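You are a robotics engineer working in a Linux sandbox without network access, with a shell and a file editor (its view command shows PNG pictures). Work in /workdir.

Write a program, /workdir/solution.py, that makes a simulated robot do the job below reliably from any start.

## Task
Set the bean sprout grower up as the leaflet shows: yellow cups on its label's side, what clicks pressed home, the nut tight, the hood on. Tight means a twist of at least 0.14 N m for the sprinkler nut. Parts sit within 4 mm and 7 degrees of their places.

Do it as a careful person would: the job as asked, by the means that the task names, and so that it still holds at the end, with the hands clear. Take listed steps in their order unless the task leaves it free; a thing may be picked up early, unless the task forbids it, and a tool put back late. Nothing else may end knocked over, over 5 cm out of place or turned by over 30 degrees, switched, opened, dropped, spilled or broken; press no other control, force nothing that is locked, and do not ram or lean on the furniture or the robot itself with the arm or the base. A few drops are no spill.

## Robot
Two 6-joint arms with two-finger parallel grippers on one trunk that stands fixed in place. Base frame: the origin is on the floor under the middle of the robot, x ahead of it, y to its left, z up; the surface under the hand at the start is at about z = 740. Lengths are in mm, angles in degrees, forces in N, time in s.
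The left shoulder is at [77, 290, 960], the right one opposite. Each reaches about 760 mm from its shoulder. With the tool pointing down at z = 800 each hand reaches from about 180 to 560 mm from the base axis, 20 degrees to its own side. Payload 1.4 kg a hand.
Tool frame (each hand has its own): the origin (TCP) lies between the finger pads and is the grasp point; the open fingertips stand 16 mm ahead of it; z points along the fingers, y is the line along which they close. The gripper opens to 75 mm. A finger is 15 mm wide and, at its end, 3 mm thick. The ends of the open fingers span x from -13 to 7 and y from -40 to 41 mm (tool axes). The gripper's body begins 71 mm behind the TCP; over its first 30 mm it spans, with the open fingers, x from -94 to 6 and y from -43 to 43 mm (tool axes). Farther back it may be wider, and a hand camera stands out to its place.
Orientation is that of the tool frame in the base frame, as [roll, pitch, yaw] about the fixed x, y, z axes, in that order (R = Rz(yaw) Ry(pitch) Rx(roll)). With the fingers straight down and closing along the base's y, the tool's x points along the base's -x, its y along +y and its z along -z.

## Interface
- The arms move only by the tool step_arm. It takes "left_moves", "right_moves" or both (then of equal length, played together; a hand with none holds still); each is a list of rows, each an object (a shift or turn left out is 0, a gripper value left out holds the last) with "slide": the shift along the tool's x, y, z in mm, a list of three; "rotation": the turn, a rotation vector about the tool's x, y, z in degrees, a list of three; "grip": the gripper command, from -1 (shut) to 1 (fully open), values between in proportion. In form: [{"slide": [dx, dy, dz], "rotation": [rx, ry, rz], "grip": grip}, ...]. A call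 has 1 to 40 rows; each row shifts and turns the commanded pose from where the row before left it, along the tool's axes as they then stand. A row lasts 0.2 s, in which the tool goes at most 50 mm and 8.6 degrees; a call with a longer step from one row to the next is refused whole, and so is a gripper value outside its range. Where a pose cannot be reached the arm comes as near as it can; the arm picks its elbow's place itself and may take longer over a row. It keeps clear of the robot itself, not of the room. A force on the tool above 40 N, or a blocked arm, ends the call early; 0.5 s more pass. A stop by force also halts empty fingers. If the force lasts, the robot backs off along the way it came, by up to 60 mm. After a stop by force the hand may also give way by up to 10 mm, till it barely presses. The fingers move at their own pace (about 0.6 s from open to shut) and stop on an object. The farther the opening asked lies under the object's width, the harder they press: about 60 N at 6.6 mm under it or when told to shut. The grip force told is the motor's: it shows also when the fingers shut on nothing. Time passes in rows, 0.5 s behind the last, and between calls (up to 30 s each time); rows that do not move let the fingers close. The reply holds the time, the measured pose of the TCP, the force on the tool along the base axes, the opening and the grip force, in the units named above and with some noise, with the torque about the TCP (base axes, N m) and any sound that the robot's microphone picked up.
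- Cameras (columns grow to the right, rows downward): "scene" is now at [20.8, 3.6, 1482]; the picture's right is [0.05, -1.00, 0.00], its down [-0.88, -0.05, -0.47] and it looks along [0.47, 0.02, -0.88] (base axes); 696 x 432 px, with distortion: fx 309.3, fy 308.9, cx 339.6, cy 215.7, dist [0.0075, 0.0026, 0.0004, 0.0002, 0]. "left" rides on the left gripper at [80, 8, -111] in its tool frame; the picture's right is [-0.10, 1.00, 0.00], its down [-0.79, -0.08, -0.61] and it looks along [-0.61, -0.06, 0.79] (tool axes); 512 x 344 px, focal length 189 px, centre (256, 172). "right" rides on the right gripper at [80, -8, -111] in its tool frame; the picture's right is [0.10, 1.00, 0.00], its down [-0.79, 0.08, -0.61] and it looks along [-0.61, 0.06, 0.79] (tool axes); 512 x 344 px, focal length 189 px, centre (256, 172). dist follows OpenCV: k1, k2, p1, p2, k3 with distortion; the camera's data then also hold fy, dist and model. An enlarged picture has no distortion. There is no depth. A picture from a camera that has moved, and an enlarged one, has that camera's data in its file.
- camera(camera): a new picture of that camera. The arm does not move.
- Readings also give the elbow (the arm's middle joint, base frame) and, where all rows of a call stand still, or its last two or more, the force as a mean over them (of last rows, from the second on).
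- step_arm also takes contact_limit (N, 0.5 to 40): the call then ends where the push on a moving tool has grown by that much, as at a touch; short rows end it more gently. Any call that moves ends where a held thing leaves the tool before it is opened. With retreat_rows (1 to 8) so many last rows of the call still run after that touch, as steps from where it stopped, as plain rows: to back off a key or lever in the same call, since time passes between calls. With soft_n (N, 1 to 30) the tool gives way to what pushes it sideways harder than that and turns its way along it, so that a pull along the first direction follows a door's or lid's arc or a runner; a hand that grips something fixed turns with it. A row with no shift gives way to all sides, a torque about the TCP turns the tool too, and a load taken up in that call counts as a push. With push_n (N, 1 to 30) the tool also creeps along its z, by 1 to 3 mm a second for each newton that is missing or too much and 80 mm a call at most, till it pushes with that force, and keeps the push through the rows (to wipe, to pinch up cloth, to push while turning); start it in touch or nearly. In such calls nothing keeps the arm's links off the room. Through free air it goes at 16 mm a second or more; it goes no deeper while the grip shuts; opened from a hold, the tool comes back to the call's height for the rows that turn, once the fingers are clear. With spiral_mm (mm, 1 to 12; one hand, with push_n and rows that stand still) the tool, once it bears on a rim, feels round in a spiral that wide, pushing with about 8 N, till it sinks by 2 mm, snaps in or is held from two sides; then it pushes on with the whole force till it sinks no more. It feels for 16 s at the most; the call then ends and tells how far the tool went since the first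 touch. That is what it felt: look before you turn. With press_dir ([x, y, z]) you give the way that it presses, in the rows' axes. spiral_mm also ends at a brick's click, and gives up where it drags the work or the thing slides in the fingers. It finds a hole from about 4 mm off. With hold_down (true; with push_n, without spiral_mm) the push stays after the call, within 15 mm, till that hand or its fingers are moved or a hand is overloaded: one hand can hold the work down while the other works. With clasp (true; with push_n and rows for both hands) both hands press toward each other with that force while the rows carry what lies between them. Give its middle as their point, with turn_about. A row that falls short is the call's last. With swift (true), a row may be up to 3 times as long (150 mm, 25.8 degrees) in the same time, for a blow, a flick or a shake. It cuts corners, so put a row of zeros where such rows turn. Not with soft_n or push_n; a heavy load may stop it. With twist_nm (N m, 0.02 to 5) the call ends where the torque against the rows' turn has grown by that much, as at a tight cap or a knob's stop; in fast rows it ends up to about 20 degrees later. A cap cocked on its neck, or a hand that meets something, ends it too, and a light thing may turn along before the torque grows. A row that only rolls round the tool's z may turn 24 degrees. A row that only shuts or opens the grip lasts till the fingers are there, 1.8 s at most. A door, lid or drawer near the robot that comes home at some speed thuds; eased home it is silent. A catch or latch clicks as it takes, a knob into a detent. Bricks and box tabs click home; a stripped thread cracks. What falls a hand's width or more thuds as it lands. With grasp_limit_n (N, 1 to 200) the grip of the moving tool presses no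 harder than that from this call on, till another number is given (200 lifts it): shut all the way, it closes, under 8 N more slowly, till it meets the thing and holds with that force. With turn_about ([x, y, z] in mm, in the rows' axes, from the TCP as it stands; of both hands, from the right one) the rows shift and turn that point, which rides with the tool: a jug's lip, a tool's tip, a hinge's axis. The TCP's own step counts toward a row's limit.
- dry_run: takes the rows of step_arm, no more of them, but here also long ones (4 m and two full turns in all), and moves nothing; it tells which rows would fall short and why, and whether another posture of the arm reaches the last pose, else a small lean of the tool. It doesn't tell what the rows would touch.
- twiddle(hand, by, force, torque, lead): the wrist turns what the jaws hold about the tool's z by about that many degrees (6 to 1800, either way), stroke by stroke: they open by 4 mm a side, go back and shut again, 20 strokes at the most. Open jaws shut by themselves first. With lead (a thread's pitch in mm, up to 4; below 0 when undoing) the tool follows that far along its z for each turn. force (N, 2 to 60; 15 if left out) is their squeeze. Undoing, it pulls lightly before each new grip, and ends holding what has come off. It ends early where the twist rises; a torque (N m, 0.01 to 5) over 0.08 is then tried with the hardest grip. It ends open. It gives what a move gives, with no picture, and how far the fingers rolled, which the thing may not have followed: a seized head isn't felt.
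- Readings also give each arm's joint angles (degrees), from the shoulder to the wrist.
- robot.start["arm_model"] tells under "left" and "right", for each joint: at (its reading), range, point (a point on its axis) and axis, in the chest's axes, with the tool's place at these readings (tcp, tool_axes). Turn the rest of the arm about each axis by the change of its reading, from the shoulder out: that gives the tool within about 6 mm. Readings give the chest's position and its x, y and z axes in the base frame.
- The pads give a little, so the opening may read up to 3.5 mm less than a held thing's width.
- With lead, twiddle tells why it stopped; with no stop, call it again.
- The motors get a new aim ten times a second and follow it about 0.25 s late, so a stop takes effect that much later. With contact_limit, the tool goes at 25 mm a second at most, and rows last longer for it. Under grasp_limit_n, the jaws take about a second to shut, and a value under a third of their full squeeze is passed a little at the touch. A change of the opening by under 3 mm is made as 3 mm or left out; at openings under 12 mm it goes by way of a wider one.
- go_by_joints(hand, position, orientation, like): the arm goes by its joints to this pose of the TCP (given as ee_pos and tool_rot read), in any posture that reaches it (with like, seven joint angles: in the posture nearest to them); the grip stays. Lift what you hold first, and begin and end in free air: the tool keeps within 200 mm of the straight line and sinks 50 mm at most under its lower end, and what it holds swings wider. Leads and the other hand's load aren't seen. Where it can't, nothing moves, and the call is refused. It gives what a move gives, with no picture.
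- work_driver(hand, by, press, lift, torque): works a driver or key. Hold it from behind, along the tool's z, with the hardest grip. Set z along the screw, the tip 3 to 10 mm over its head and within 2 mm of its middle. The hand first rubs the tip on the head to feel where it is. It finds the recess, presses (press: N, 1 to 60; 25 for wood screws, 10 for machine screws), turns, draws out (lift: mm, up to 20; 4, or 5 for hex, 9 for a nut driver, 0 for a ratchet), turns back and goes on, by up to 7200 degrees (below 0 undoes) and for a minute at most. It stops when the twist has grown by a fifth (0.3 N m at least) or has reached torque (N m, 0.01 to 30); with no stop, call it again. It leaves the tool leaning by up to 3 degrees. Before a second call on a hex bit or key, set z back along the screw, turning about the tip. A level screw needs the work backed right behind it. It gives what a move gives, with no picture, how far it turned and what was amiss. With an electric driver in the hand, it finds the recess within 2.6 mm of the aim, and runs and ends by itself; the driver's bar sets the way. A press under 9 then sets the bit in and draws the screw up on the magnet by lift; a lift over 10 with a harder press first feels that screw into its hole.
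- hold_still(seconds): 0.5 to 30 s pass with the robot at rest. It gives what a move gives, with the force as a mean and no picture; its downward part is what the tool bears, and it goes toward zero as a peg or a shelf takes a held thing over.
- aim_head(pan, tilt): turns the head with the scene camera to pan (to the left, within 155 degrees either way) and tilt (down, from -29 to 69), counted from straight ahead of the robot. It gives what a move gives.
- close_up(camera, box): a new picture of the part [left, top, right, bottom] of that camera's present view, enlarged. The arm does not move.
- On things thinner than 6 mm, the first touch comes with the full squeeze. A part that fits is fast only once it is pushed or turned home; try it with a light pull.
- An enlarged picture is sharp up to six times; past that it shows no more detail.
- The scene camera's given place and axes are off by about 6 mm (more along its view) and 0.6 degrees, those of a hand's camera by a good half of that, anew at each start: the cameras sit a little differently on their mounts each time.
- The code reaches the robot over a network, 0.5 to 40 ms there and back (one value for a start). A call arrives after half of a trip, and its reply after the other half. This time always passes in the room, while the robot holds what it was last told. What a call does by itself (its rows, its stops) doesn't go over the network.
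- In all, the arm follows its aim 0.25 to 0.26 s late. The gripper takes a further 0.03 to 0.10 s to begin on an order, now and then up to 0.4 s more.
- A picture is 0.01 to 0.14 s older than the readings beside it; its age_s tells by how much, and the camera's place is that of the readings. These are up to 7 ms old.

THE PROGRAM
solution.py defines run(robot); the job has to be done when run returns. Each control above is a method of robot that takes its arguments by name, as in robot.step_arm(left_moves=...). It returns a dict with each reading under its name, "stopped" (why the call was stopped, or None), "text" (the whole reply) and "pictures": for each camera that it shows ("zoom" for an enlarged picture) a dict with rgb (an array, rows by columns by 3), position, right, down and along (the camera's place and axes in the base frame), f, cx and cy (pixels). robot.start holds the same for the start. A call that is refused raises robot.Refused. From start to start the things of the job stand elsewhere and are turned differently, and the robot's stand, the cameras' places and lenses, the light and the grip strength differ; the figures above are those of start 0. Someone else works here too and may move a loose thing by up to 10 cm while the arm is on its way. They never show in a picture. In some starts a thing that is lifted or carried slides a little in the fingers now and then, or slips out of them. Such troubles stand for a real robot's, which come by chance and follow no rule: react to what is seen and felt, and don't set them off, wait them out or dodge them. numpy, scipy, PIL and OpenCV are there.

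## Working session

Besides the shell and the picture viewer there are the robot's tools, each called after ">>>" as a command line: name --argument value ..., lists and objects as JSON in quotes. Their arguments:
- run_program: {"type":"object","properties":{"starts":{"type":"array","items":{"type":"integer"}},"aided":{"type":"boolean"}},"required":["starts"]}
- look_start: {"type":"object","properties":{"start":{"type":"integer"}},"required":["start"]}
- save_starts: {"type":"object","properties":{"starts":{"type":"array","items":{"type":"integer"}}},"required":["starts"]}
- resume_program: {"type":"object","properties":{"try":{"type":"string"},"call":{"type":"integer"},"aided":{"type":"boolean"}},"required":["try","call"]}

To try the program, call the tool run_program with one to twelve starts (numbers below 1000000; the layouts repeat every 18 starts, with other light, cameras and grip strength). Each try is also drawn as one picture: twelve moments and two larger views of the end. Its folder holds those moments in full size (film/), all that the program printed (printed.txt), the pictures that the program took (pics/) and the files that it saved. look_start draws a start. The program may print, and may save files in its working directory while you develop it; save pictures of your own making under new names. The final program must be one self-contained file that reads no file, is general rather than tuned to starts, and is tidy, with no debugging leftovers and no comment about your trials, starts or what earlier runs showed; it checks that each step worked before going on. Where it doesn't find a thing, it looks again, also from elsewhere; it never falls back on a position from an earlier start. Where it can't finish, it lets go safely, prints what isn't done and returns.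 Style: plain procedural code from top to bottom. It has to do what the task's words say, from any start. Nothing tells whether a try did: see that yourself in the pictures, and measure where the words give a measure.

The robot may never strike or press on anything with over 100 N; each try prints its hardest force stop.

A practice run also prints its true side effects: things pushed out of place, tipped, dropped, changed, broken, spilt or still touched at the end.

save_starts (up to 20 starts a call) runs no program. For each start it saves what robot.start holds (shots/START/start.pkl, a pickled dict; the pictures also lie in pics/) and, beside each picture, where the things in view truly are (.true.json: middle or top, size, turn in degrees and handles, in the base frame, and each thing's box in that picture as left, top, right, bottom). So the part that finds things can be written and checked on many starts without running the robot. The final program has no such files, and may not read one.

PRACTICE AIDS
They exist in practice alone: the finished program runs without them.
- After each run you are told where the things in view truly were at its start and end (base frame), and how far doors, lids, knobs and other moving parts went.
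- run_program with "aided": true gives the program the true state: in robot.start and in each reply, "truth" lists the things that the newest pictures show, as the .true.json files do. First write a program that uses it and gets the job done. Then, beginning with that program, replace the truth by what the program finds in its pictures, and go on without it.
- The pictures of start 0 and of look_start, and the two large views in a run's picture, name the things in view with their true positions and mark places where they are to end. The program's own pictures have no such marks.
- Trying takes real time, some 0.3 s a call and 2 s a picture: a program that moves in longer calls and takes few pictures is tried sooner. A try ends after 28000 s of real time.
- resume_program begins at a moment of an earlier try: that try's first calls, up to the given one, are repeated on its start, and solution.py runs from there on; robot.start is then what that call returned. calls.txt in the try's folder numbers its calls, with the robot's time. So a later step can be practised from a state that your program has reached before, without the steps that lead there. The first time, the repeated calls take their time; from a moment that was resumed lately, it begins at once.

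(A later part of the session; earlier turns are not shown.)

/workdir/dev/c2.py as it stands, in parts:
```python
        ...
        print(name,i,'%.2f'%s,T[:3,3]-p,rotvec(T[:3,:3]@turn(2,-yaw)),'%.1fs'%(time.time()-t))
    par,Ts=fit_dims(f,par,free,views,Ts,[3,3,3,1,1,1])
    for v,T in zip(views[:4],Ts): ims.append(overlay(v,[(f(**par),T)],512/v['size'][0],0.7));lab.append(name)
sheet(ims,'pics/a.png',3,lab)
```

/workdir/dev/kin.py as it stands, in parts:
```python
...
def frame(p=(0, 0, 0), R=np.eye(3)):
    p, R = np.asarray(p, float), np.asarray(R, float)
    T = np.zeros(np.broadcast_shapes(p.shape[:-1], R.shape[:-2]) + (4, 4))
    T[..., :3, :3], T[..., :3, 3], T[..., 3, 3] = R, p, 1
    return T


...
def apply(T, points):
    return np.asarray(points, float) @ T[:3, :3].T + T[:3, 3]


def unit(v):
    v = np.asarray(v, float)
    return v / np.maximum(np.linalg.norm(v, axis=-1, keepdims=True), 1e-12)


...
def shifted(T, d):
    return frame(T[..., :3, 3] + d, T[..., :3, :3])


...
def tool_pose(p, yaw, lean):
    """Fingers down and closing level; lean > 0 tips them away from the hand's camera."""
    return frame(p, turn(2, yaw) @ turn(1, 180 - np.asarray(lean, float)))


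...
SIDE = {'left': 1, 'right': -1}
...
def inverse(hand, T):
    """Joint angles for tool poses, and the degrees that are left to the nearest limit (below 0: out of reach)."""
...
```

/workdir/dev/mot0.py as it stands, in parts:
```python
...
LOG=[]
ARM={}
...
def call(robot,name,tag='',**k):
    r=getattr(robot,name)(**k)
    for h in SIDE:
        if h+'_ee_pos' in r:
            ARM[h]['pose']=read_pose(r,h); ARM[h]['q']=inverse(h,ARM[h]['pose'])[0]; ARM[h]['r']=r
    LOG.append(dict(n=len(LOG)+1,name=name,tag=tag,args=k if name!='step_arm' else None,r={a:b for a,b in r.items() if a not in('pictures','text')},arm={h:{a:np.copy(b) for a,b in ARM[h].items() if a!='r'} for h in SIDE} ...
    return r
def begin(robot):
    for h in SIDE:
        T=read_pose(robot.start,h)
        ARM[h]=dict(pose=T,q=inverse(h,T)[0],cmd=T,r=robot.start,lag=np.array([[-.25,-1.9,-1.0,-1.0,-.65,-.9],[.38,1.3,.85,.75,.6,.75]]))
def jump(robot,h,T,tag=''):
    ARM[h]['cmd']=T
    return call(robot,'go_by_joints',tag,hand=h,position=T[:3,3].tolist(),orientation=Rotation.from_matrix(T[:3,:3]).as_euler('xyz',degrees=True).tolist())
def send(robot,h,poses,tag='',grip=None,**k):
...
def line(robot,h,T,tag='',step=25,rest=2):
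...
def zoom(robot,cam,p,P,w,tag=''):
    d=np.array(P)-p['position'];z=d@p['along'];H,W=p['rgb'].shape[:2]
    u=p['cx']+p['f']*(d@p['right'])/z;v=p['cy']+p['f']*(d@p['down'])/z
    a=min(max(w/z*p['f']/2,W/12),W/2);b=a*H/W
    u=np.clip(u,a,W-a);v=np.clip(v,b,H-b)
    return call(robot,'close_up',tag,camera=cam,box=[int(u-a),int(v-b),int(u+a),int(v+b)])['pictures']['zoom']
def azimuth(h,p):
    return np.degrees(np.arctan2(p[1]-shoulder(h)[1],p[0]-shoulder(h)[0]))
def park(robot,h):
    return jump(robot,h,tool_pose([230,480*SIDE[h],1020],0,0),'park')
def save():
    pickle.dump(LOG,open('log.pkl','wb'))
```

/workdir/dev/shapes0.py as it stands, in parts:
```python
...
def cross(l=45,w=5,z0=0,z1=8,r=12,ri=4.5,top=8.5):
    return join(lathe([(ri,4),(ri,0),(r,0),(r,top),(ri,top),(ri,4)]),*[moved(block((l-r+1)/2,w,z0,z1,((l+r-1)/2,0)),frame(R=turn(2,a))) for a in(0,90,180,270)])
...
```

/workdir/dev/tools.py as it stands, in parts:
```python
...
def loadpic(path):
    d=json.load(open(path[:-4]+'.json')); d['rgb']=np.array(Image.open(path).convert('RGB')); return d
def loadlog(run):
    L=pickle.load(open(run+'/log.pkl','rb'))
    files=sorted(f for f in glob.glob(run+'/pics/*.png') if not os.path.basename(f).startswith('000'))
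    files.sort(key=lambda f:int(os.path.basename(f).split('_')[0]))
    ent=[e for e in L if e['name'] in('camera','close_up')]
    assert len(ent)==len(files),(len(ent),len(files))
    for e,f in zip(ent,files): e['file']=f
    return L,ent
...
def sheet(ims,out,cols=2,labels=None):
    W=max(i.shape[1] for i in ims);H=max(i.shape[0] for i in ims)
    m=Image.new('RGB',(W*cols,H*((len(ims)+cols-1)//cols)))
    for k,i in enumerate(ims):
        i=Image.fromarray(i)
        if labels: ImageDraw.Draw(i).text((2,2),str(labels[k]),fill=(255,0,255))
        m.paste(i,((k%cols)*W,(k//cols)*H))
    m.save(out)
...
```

View /workdir/pics/a.png

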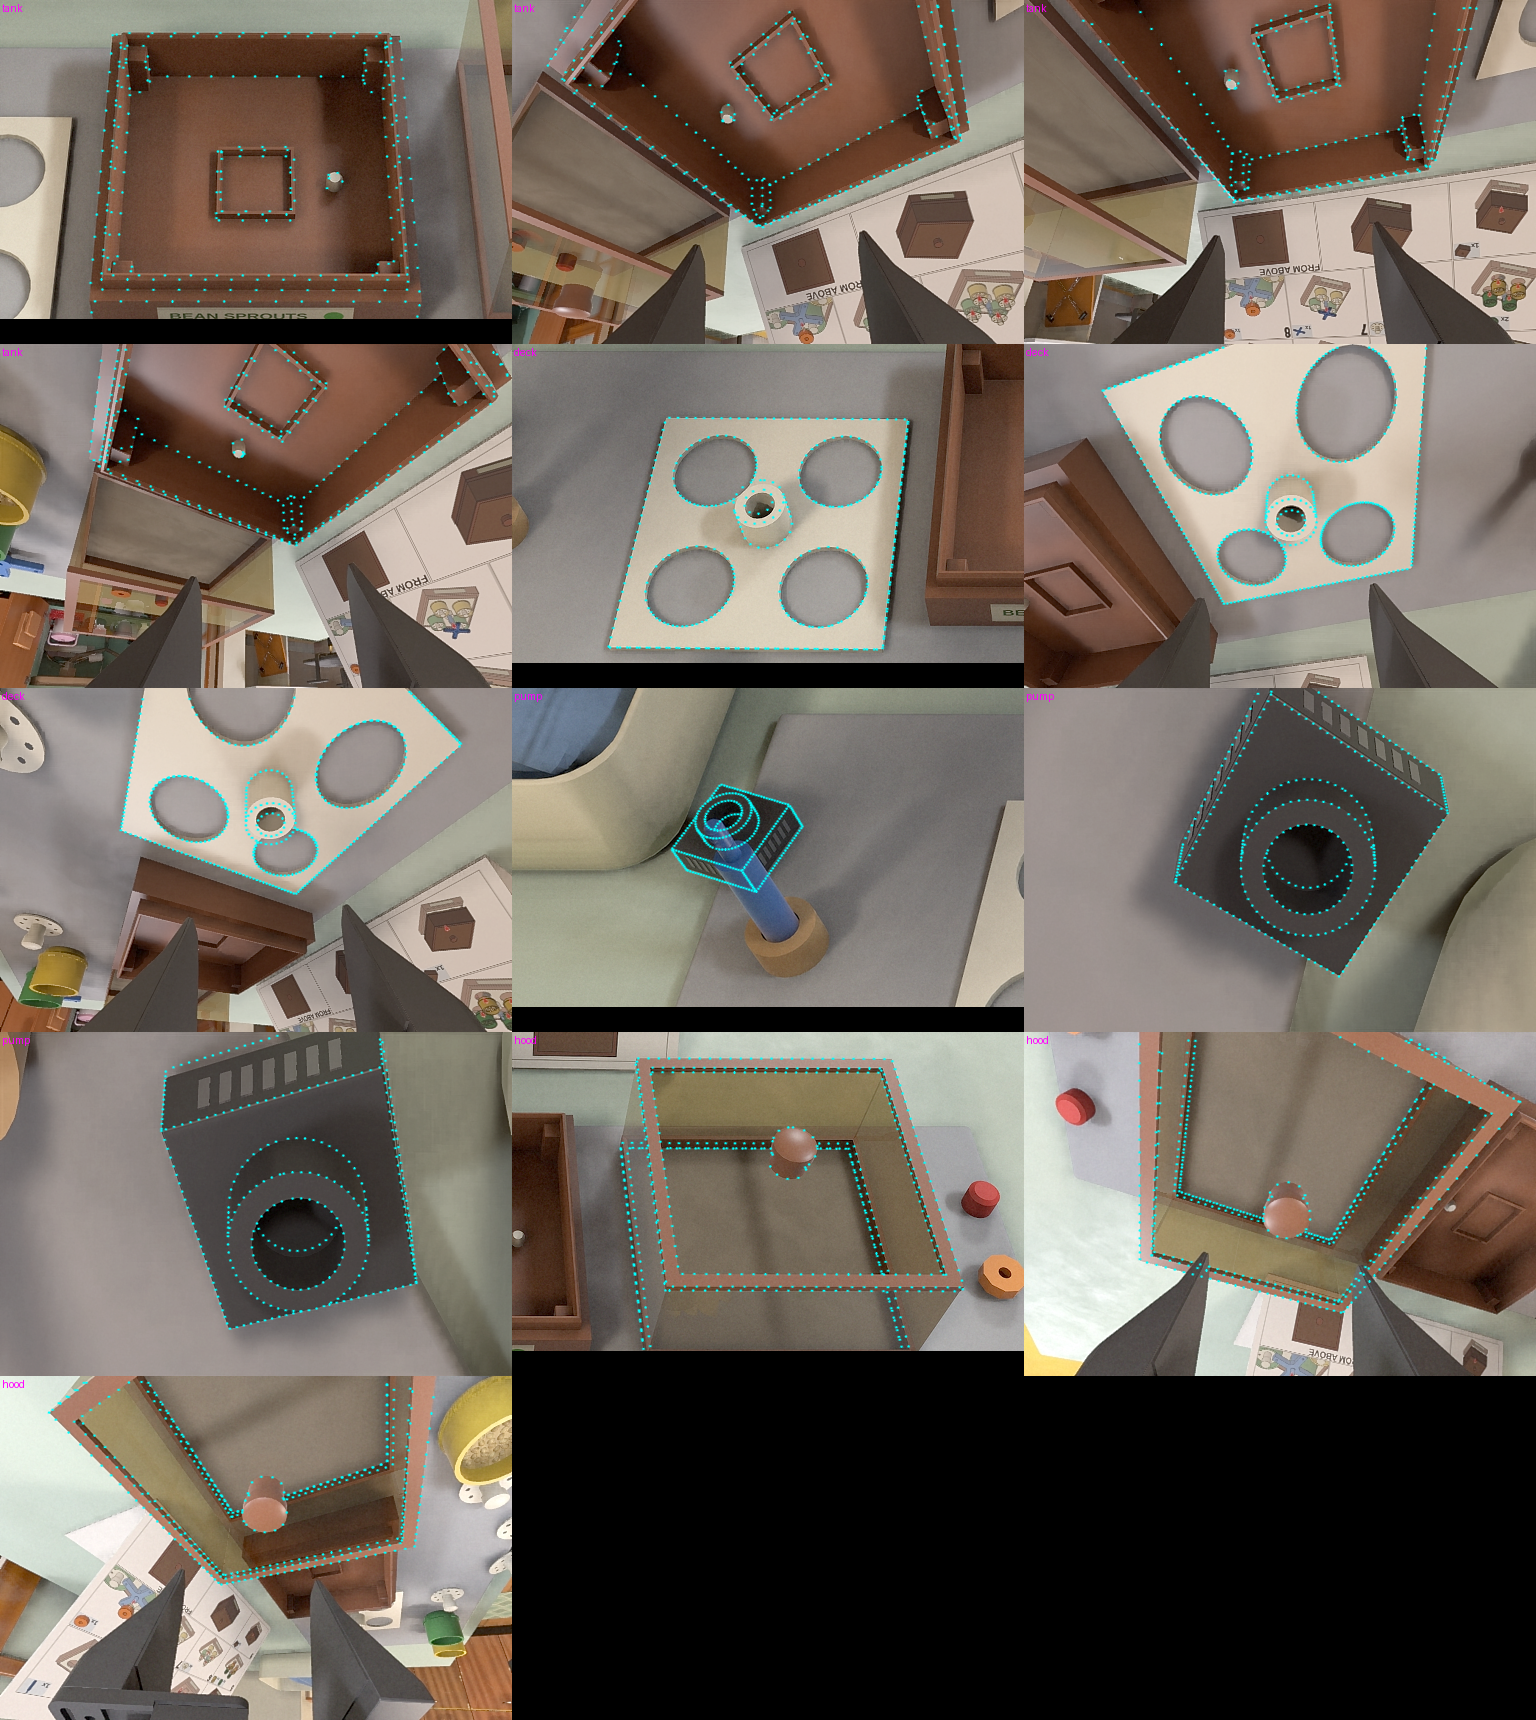

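```bash
cd /workdir; sed -i 's/par,Ts=fit_dims(f,par,free,views,Ts,\[3,3,3,1,1,1\])/par,Ts=fit_dims(f,par,free,views,Ts,[3,3,3,1,1,1],(5,4,3,3,2,2,2))/; s/zip(views\[:4\],Ts)/zip(views[-2:],Ts[-2:])/' dev/c2.py; python3 dev/c2.py cap nut cup weight riser cross | cut -c1-200
```

```text
cap 0 0.75 [-6.93 -2.56  0.49] [-0.2  -0.17 -0.03] 0.1s
cap 1 0.81 [-6.   -3.36 -0.87] [-0.06 -0.03  0.  ] 0.1s
cap 2 0.73 [-1.33  3.38 -2.4 ] [ 0.42 -0.15 -2.11] 0.3s
cap 3 0.73 [-6.32  5.21 -3.45] [1.92 0.67 5.33] 0.4s
z=17.04(0.11) r2=8.03(0.02) top=20.22(0.13) score 0.90
nut 0 0.68 [-9.29 -0.76  4.37] [-0.12 -0.12 18.39] 0.1s
nut 1 0.70 [-1.08  6.23 -2.45] [ 0.68 -0.27 14.84] 0.5s
nut 2 0.67 [-6.64  5.97 -2.3 ] [ 1.79  0.94 14.58] 0.6s
ri=4.27(0.03) lo=0.99(0.15) score 0.72
cup 0 0.57 [-0.77  4.61  3.27] [1.13 0.3  4.76] 0.2s
cup 1 0.50 [6.26 2.25 0.79] [-0.01 -0.79  1.91] 0.2s
r=27.32(0.09) ri=24.15(0.09) f0=10.54(1.12) f1=10.66(0.32) score 0.70
weight 0 0.70 [-8.27  2.87  1.81] [ 0.14  0.09 -0.03] 0.1s
weight 1 0.64 [0.24 5.01 4.68] [1.25 1.5  1.93] 0.3s
weight 2 0.65 [7.25 2.52 3.13] [ 0.9  -0.53 -1.89] 0.3s
t=1.95(0.08) rs=7.10(0.04) z1=12.67(0.31) rk=9.09(0.04) z2=18.43(0.26) z3=27.25(0.14) rt=5.00(1.50) score 0.80
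riser 0 0.54 [-8.44  3.35  2.6 ] [ 0.01  0.23 -0.17] 0.1s
riser 1 0.54 [-6.72  2.13  2.01] [ 0.97  1.81 -0.04] 0.1s
riser 2 0.52 [ 3.15  6.48 -2.81] [2.2  0.69 4.01] 0.1s
z=82.01(0.15) rs=3.92(0.04) ho=16.01(0.05) hi=8.76(0.07) hz=19.96(0.15) score 0.80
cross 0 0.37 [-7.4  -4.27 -0.86] [-0.07  0.02  1.02] 0.1s
cross 1 0.48 [-2.96  4.75  1.82] [ 1.7   1.94 -3.28] 0.2s
cross 2 0.40 [-6.66  4.49 -1.32] [ 0.57  2.9  -4.07] 0.2s
w=5.51(0.03) z0=0.52(0.26) z1=9.60(0.24) r=13.23(0.05) ri=4.59(0.07) top=10.14(0.26) score 0.74
```

View /workdir/pics/a.png

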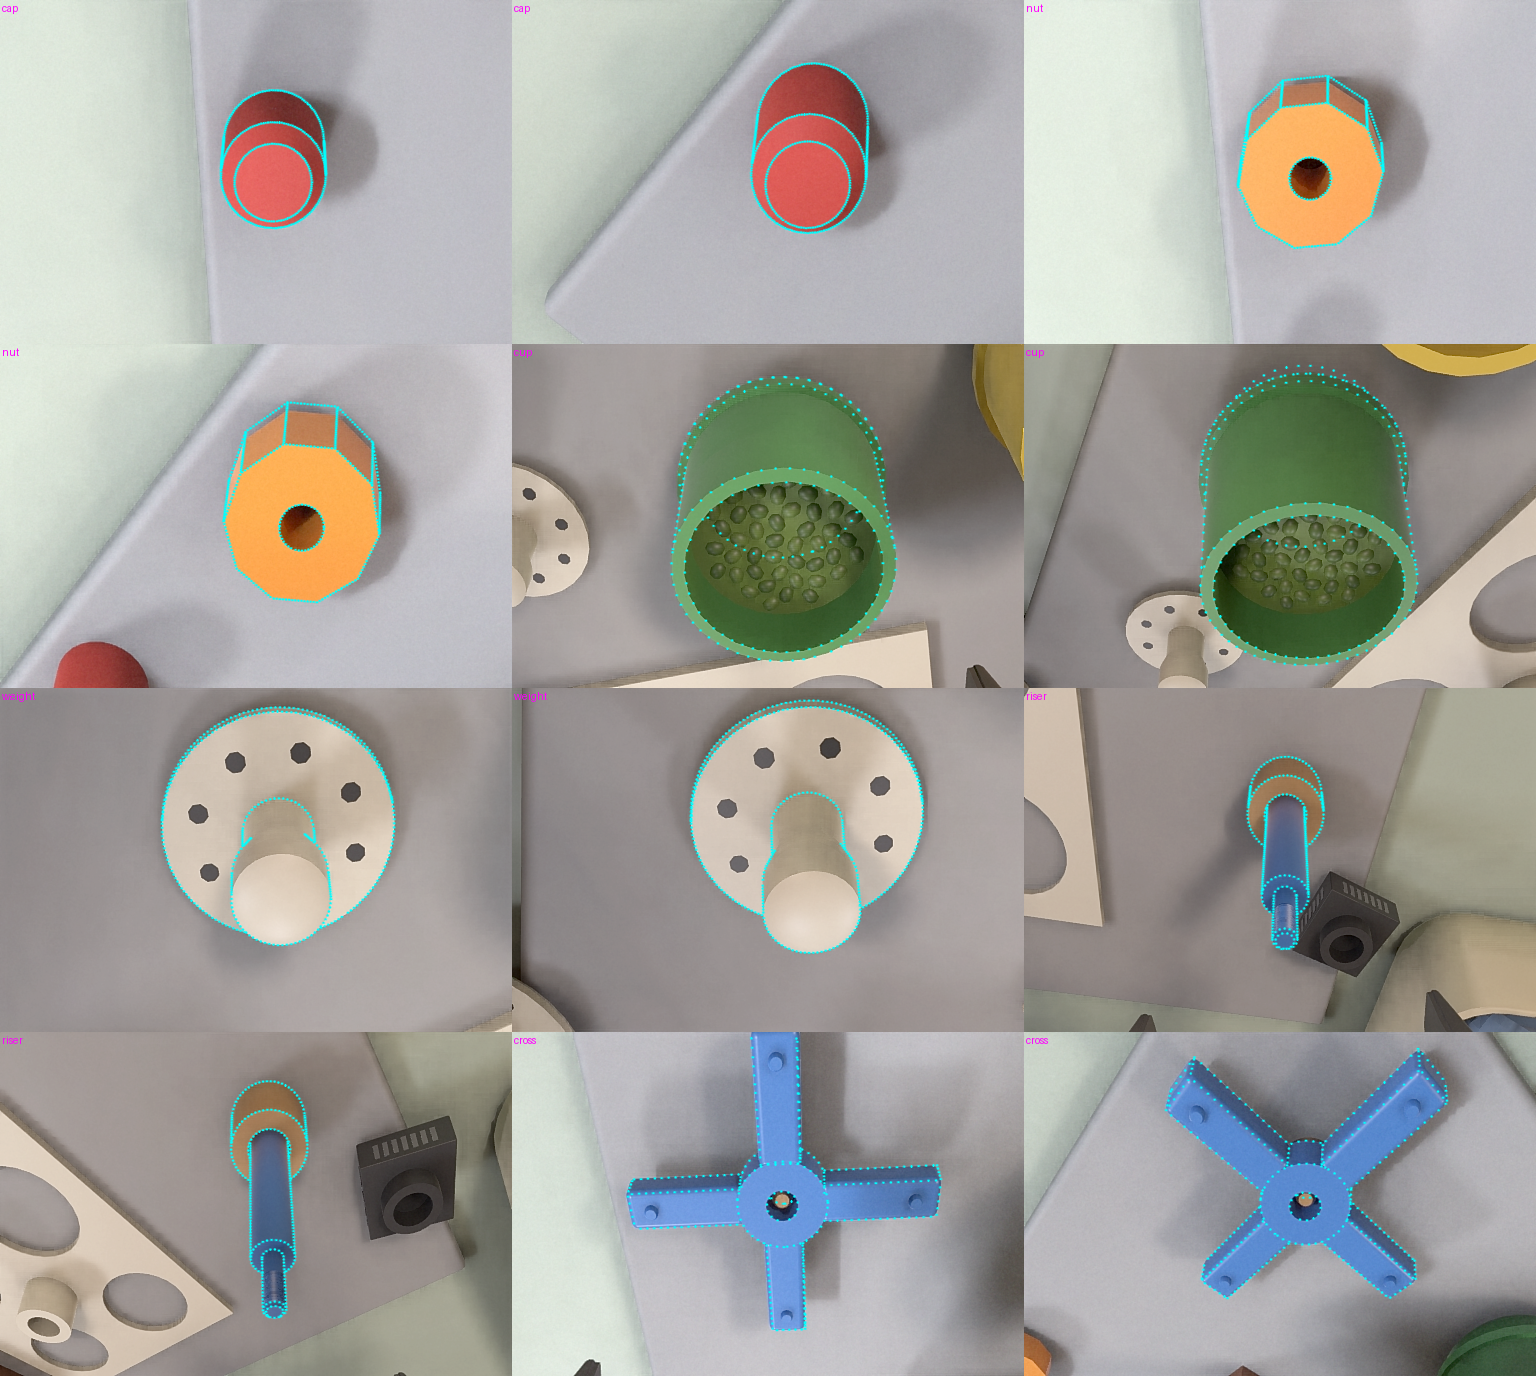

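```bash
cd /workdir; cat > dev/e3.py <<'EOF'
def run(robot):
    begin(robot)
    for h in SIDE: park(robot,h)
    call(robot,'aim_head',pan=0,tilt=56)
    r=call(robot,'camera','scene',camera='scene');sp=r['pictures']['scene']
    th={}
    for t in r['truth'] if isinstance(r['truth'],list) else r['truth']['things']: th.setdefault(t['name'],[]).append(np.array(t['centre']))
    tank=th['riser pipe'][0]+[30,-362,-28]
    zoom(robot,'scene',sp,tank,330,'tank')
    rng=np.random.default_rng(int(tank[0]))
    if abs(tank[0]-480)<2:
        for y,z in (([.56,0,-.83],[0,-1,0]),([0,0,0],[0,-1,0])):
            z=np.array(z,float);y=unit(y) if any(y) else unit([.83,0,.56])
            for sg in (1,-1):
                T=frame([400,0,1010],np.c_[np.cross(sg*y,z),sg*y,z])
                if inverse('left',T)[1]>3:
                    jump(robot,'left',T); zoom(robot,'scene',sp,apply(T,[-20,0,-90]),400,'hand'); zoom(robot,'scene',sp,apply(T,[-10,0,-30]),190,'hand');break
        park(robot,'left')
    for h in SIDE:
        jump(robot,h,tool_pose([330,400*SIDE[h],960],azimuth(h,[330,400*SIDE[h]]),0))
        for g in (1,0,-1):
            send(robot,h,[ARM[h]['cmd']]*5,'grip',grip=g)
            call(robot,'close_up','fing',camera=h,box=[170,125,342,240])
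        send(robot,h,[ARM[h]['cmd']]*4,'grip',grip=1)
        names=['tank','tank','tank','tank']+(['cup deck']*5+['riser pipe','bean weight','bean weight'] if h=='left' else ['smoked hood']*2+['sprinkler cross']*4+['bean weight']*2)
        for n in names:
            P=tank if n=='tank' else max(th[n],key=lambda p:p[1]*SIDE[h])
            for k in range(200):
                T=tool_pose([P[0]+rng.uniform(-60,0),P[1]+rng.uniform(-20,20),rng.uniform(900,930)+40*(n=='smoked hood')],azimuth(h,P)+rng.uniform(-70,70),rng.uniform(-15,35))
                if inverse(h,T)[1]>8: break
            else: continue
            w={'cup deck':330,'smoked hood':380,'tank':330,'riser pipe':200,'sprinkler cross':160}.get(n,100)
            line(robot,h,shifted(ARM[h]['pose'],[0,0,max(0,950-ARM[h]['pose'][2,3])]),'up')
            if line(robot,h,shifted(T,[0,0,max(0,950-T[2,3])]),'over') is None: continue
            r=line(robot,h,T,'fine')
            C=ARM[h]['pose']@frame([80,8*SIDE[h],-111],Rotation.from_matrix(np.array([[-.1*SIDE[h],1,0],[-.79,-.08*SIDE[h],-.61],[-.61,-.06*SIDE[h],.79]]).T).as_matrix())
            zoom(robot,h,dict(position=C[:3,3],right=C[:3,0],down=C[:3,1],along=C[:3,2],f=189.3,cx=256,cy=172,rgb=np.zeros((344,512))),P,w,n)
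            LOG[-1]['hand']=h;LOG[-1]['P']=P
        line(robot,h,shifted(ARM[h]['pose'],[0,0,40]),'up')
        if h=='left' and abs(tank[0]-480)<2:
            P=tank+[0,-45,0];P[0]+=40
            T=tool_pose([P[0],P[1],900],azimuth(h,P),27)
            line(robot,h,shifted(T,[0,0,50]),'over');line(robot,h,T,'over');send(robot,h,[ARM[h]['cmd']]*4,'grip',grip=-1)
            line(robot,h,shifted(T,[0,0,-115]),'down')
            for k in list([-3]*16+[3]*16):
                r=send(robot,h,[shifted(ARM[h]['cmd'],[0,0,k])]*3,'press')
                if r['stopped'] or r['left_wrist_force'][2]>30: print(r['stopped']);break
            line(robot,h,shifted(T,[0,0,50]),'up');send(robot,h,[ARM[h]['cmd']]*4,'grip',grip=1)
        park(robot,h)
    save()
EOF
cat dev/kin.py dev/mot0.py dev/e3.py > solution.py
```

```text
(no output)
```

>>> run_program --starts '[0,3,15]' --aided true

```text
start 0: the program ran to its end; ended at 203 s after 157 calls; force stops 0; side effects: none; picture: runs/006_start0/film.png
truly, at the start (base frame, mm): cup deck middle [451.0, 197.0, 764.0], turned -90.0 degrees; soybean cup middle [287.0, 322.0, 776.0], turned -100.0 degrees; bean weight middle [305.0, 155.0, 764.0], turned -90.0 degrees; soybean cup middle [329.0, -155.0, 776.0], turned 39.0 degrees; bean weight middle [243.0, 77.0, 763.0], turned -180.0 degrees; mung bean cup middle [306.0, -241.0, 776.0], turned -90.0 degrees; bean weight middle [255.0, 2.0, 764.0], turned 113.0 degrees; mung bean cup middle [305.0, 240.0, 776.0], turned -90.0 degrees; bean weight middle [305.0, -76.0, 764.0], turned -90.0 degrees; sprinkler cross middle [305.0, -355.0, 762.0], turned -90.0 degrees; smoked hood middle [480.0, -222.0, 813.0], turned -90.0 degrees; drain cap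 middle [515.0, -393.0, 759.0], turned -2.0 degrees; water pump middle [505.0, 402.0, 764.0], turned 162.0 degrees; riser pipe middle [450.0, 362.0, 802.0], turned -90.0 degrees; sprinkler nut middle [450.0, -389.0, 756.0], turned 2.0 degrees; grey sprouter board middle [420.0, 0.0, 754.0], turned -90.0 degrees
truly, at the end (base frame, mm): cup deck middle [436.0, 222.0, 764.0], turned -82.0 degrees; soybean cup middle [287.0, 322.0, 776.0], turned -100.0 degrees; bean weight middle [305.0, 155.0, 764.0], turned -90.0 degrees; soybean cup middle [329.0, -155.0, 776.0], turned 39.0 degrees; bean weight middle [243.0, 77.0, 763.0], turned -180.0 degrees; mung bean cup middle [306.0, -241.0, 776.0], turned -90.0 degrees; bean weight middle [255.0, 2.0, 764.0], turned 113.0 degrees; mung bean cup middle [305.0, 240.0, 776.0], turned -90.0 degrees; bean weight middle [305.0, -76.0, 764.0], turned -90.0 degrees; sprinkler cross middle [305.0, -355.0, 762.0], turned -90.0 degrees; smoked hood middle [480.0, -222.0, 813.0], turned -90.0 degrees; drain cap middle [515.0, -393.0, 759.0], turned -2.0 degrees; water pump middle [505.0, 402.0, 764.0], turned 162.0 degrees; riser pipe middle [450.0, 362.0, 802.0], turned -90.0 degrees; sprinkler nut middle [450.0, -389.0, 756.0], turned 2.0 degrees
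unreachable over -12.392752045226871
unreachable over -27.836318702244284
unreachable over -2.4286892678387773
unreachable up -27.836318702244284
unreachable over -0.5127995729565953

start 3: the program ran to its end; ended at 157 s after 121 calls; force stops 0; side effects: none; picture: runs/006_start3/film.png
truly, at the start (base frame, mm): cup deck middle [430.0, 225.0, 764.0], turned -90.0 degrees; soybean cup middle [302.0, 496.0, 767.0], turned 22.0 degrees; bean weight middle [211.0, 149.0, 764.0], turned 101.0 degrees; soybean cup middle [255.0, -160.0, 776.0], turned -90.0 degrees; bean weight middle [255.0, 78.0, 764.0], turned -90.0 degrees; mung bean cup middle [255.0, -250.0, 776.0], turned -90.0 degrees; bean weight middle [255.0, 1.0, 764.0], turned -90.0 degrees; mung bean cup middle [336.0, 402.0, 776.0], turned -180.0 degrees; bean weight middle [191.0, -84.0, 762.0], turned -148.0 degrees; sprinkler cross middle [255.0, -355.0, 762.0], turned -90.0 degrees; smoked hood middle [430.0, -222.0, 813.0], turned -90.0 degrees; drain cap middle [487.0, -431.0, 751.0], turned 179.0 degrees; water pump middle [510.0, 381.0, 764.0], turned -134.0 degrees; riser pipe middle [400.0, 362.0, 802.0], turned -90.0 degrees; sprinkler nut middle [335.0, -420.0, 751.0], turned 1.0 degrees; sprouter tank middle [430.0, 0.0, 774.0], turned -90.0 degrees
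truly, at the end (base frame, mm): cup deck middle [430.0, 225.0, 764.0], turned -90.0 degrees; soybean cup middle [302.0, 496.0, 767.0], turned 22.0 degrees; bean weight middle [211.0, 149.0, 764.0], turned 101.0 degrees; soybean cup middle [255.0, -160.0, 776.0], turned -90.0 degrees; bean weight middle [255.0, 78.0, 764.0], turned -90.0 degrees; mung bean cup middle [255.0, -250.0, 776.0], turned -90.0 degrees; bean weight middle [255.0, 1.0, 764.0], turned -90.0 degrees; mung bean cup middle [336.0, 402.0, 776.0], turned -180.0 degrees; bean weight middle [191.0, -84.0, 762.0], turned -148.0 degrees; sprinkler cross middle [255.0, -355.0, 762.0], turned -90.0 degrees; smoked hood middle [430.0, -222.0, 813.0], turned -90.0 degrees; drain cap middle [487.0, -431.0, 751.0], turned 179.0 degrees; water pump middle [510.0, 381.0, 764.0], turned -134.0 degrees; riser pipe middle [400.0, 362.0, 802.0], turned -90.0 degrees; sprinkler nut middle [335.0, -420.0, 751.0], turned 1.0 degrees; blue shorts middle [570.0, 541.0, 777.0], its own corners (two of the hem, then the upper outer ends) [[559.0, 496.0, 745.0], [689.0, 505.0, 745.0], [688.0, 609.0, 750.0], [540.0, 635.0, 746.0]], the middle of its top edge [645.0, 562.0, 745.0], 18% lying open

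start 15: the program ran to its end; ended at 144 s after 112 calls; force stops 0; side effects: none; picture: runs/006_start15/film.png
truly, at the start (base frame, mm): cup deck middle [530.0, 175.0, 764.0], turned -90.0 degrees; soybean cup middle [348.0, 258.0, 776.0], turned 114.0 degrees; bean weight middle [328.0, 137.0, 764.0], turned 99.0 degrees; soybean cup middle [366.0, -183.0, 776.0], turned -93.0 degrees; bean weight middle [355.0, 28.0, 764.0], turned -90.0 degrees; mung bean cup middle [355.0, -300.0, 776.0], turned -90.0 degrees; bean weight middle [291.0, -51.0, 762.0], turned 157.0 degrees; mung bean cup middle [439.0, 318.0, 776.0], turned -3.0 degrees; bean weight middle [386.0, -51.0, 764.0], turned -45.0 degrees; sprinkler cross middle [355.0, -405.0, 762.0], turned -90.0 degrees; smoked hood middle [530.0, -272.0, 813.0], turned -90.0 degrees; drain cap middle [502.0, -504.0, 750.0], turned 37.0 degrees; water pump middle [420.0, 411.0, 755.0], turned -95.0 degrees; riser pipe middle [500.0, 312.0, 802.0], turned -90.0 degrees; sprinkler nut middle [550.0, -470.0, 751.0], turned 61.0 degrees; grey sprouter board middle [470.0, -50.0, 754.0], turned -90.0 degrees
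truly, at the end (base frame, mm): cup deck middle [530.0, 175.0, 764.0], turned -90.0 degrees; soybean cup middle [348.0, 258.0, 776.0], turned 114.0 degrees; bean weight middle [328.0, 137.0, 764.0], turned 99.0 degrees; soybean cup middle [366.0, -183.0, 776.0], turned -93.0 degrees; bean weight middle [355.0, 28.0, 764.0], turned -90.0 degrees; mung bean cup middle [355.0, -300.0, 776.0], turned -90.0 degrees; bean weight middle [291.0, -51.0, 762.0], turned 157.0 degrees; mung bean cup middle [439.0, 318.0, 776.0], turned -3.0 degrees; bean weight middle [386.0, -51.0, 764.0], turned -45.0 degrees; sprinkler cross middle [355.0, -405.0, 762.0], turned -90.0 degrees; smoked hood middle [530.0, -272.0, 813.0], turned -90.0 degrees; drain cap middle [502.0, -504.0, 750.0], turned 37.0 degrees; water pump middle [420.0, 411.0, 755.0], turned -95.0 degrees; riser pipe middle [500.0, 312.0, 802.0], turned -90.0 degrees; sprinkler nut middle [550.0, -470.0, 751.0], turned 61.0 degrees
unreachable over -17.274427430095216
unreachable over -12.785906240270265
unreachable over -6.562661278741087
```

```bash
cd /workdir; ls -ld --time-style=full-iso runs/*; cat > dev/t.py <<'EOF'
for f in ('kin','vis','tools'): exec(open(f'dev/{f}.py').read())
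L,ent=loadlog('runs/006_start0')
sheet([loadpic(e['file'])['rgb'] for e in ent if e['tag']=='hand'],'pics/a.png',2)
for e in L:
    if e['tag']=='press':
        a=e['arm']['left'];print(a['cmd'][2,3].round(1),a['pose'][:3,3],inverse('left',a['cmd'])[0]-a['q'],e['r']['left_mean force'] if 'left_mean force' in e['r'] else e['r']['left_wrist_force'],e['r']['left_moment'])
EOF
python3 dev/t.py
```

```text
drwxr-xr-x 3 agent agent 4096 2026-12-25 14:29:39.597229529 +0000 runs/002_start1
drwxr-xr-x 4 agent agent 4096 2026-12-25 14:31:04.610080972 +0000 runs/003_start0
drwxr-xr-x 4 agent agent 4096 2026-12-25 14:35:07.522089850 +0000 runs/004_start0
drwxr-xr-x 4 agent agent 4096 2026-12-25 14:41:55.330104755 +0000 runs/005_start0
drwxr-xr-x 4 agent agent 4096 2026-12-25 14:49:23.798121146 +0000 runs/006_start0
drwxr-xr-x 4 agent agent 4096 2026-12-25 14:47:58.474118028 +0000 runs/006_start15
drwxr-xr-x 4 agent agent 4096 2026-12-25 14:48:14.034118597 +0000 runs/006_start3
780.6 [520.6 -45.5 788.3] [-0.4   1.63 -1.34 -0.48 -0.49 -0.52] [-5.7, 4.1, 0.49] [0.03, 0.07, 0.07]
777.6 [520.8 -46.1 786.2] [-0.36  1.66 -1.23 -0.53 -0.51 -0.55] [-5.33, 4.25, 0.57] [0.07, 0.04, 0.02]
774.6 [522.4 -47.3 782.1] [-0.36  1.17 -0.57 -0.49 -0.51 -0.55] [-4.53, 3.53, 1.17] [0.05, -0.01, 0.06]
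771.6 [522.  -47.1 781.4] [-0.35  1.51 -0.73 -0.68 -0.52 -0.56] [-4.53, 3.43, 1.13] [0.01, 0.02, 0.07]
768.6 [523.  -48.3 780.3] [-0.31  1.56 -0.45 -0.7  -0.53 -0.59] [-3.52, 2.7, 0.81] [0.03, 0.04, 0.05]
765.6 [523.  -48.1 776.6] [-0.34  1.43 -0.35 -0.78 -0.48 -0.48] [-3.51, 2.59, 1.11] [0.03, 0.04, 0.05]
762.6 [523.2 -48.5 773.3] [-0.32  1.29 -0.14 -0.85 -0.49 -0.5 ] [-2.87, 2.44, 1.46] [0.07, 0.0, 0.04]
759.6 [523.8 -49.1 771.8] [-0.3   1.41 -0.09 -0.82 -0.49 -0.51] [-2.75, 2.16, 1.15] [0.05, 0.03, 0.03]
756.6 [524.  -49.6 771.3] [-0.27  1.63  0.04 -1.06 -0.51 -0.54] [-3.03, 2.79, 2.81] [0.03, 0.06, 0.05]
753.6 [524.  -49.6 771.2] [-0.27  1.92  0.15 -1.46 -0.51 -0.54] [-2.89, 3.01, 3.93] [0.04, 0.06, 0.04]
750.6 [524.  -49.6 771. ] [-0.27  2.2   0.24 -1.83 -0.51 -0.54] [-3.71, 3.1, 4.97] [0.06, 0.06, 0.02]
747.6 [523.9 -49.6 770.9] [-0.27  2.53  0.27 -2.19 -0.51 -0.54] [-3.95, 3.44, 6.35] [0.04, 0.06, 0.02]
744.6 [523.9 -49.7 770.8] [-0.26  2.82  0.38 -2.59 -0.51 -0.55] [-4.54, 3.84, 7.31] [0.04, 0.07, 0.03]
741.6 [524.  -49.6 770.6] [-0.27  3.11  0.45 -2.95 -0.51 -0.54] [-5.0, 4.23, 7.72] [0.05, 0.06, 0.05]
738.6 [524.  -49.6 770.5] [-0.27  3.43  0.49 -3.32 -0.51 -0.54] [-5.73, 4.65, 8.92] [0.05, 0.08, 0.06]
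735.6 [523.9 -49.7 770.4] [-0.26  3.76  0.51 -3.67 -0.51 -0.55] [-6.33, 5.06, 9.57] [0.04, 0.03, 0.03]
738.6 [524.  -49.7 770.4] [-0.26  3.4   0.53 -3.33 -0.51 -0.55] [-6.08, 5.28, 9.78] [0.02, 0.04, 0.04]
741.6 [524.3 -49.6 770.5] [-0.29  3.02  0.6  -3.02 -0.5  -0.52] [-7.81, 6.17, 8.85] [0.03, 0.04, 0.04]
744.6 [524.2 -49.7 770.7] [-0.28  2.73  0.53 -2.66 -0.45 -0.44] [-5.16, 4.21, 8.0] [0.05, 0.03, 0.04]
747.6 [524.3 -49.8 770.9] [-0.28  2.38  0.56 -2.34 -0.45 -0.44] [-4.92, 3.93, 6.98] [0.02, -0.02, 0.05]
750.6 [524.4 -49.8 771. ] [-0.29  2.05  0.53 -1.98 -0.45 -0.44] [-4.31, 4.03, 6.05] [0.04, 0.03, 0.08]
753.6 [524.5 -49.8 771.1] [-0.3   1.73  0.49 -1.62 -0.45 -0.43] [-4.22, 3.52, 5.24] [0.0, -0.01, 0.05]
756.6 [524.4 -49.9 771.4] [-0.28  1.47  0.38 -1.24 -0.45 -0.44] [-4.25, 3.72, 3.82] [0.04, 0.03, 0.06]
759.6 [524.5 -49.9 771.5] [-0.29  1.16  0.31 -0.87 -0.45 -0.44] [-4.09, 3.34, 3.45] [-0.01, -0.01, 0.04]
762.6 [524.6 -50.  771.6] [-0.28  0.96 -0.01 -0.25 -0.45 -0.44] [-3.87, 3.16, 1.86] [0.01, 0.0, 0.03]
765.6 [524.6 -50.  771.8] [-0.28  0.71 -0.15  0.15 -0.45 -0.44] [-2.4, 1.98, 1.42] [0.03, -0.01, 0.05]
768.6 [524.9 -49.9 771.9] [-0.31  0.38 -0.19  0.51 -0.44 -0.42] [-2.03, 1.42, 0.42] [-0.04, -0.03, 0.06]
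771.6 [525.  -49.7 772.1] [-0.34  0.15 -0.39  0.94 -0.43 -0.4 ] [-0.79, 0.94, -0.03] [0.01, -0.03, 0.03]
774.6 [524.9 -49.7 772.2] [-0.33 -0.07 -0.63  1.4  -0.43 -0.4 ] [-0.43, 0.6, -0.16] [-0.02, -0.04, 0.04]
777.6 [522.6 -48.5 772.2] [-0.28 -0.33 -0.59  0.93 -0.45 -0.44] [-3.46, 2.46, -0.26] [-0.05, -0.07, 0.03]
780.6 [522.1 -48.  772.4] [-0.29 -0.58 -0.7   1.08 -0.45 -0.43] [-2.45, 2.22, -0.56] [-0.02, -0.08, 0.02]
783.6 [521.6 -47.5 772.6] [-0.31 -0.81 -0.83  1.25 -0.44 -0.42] [-1.8, 1.62, -0.94] [-0.03, -0.05, 0.03]
```

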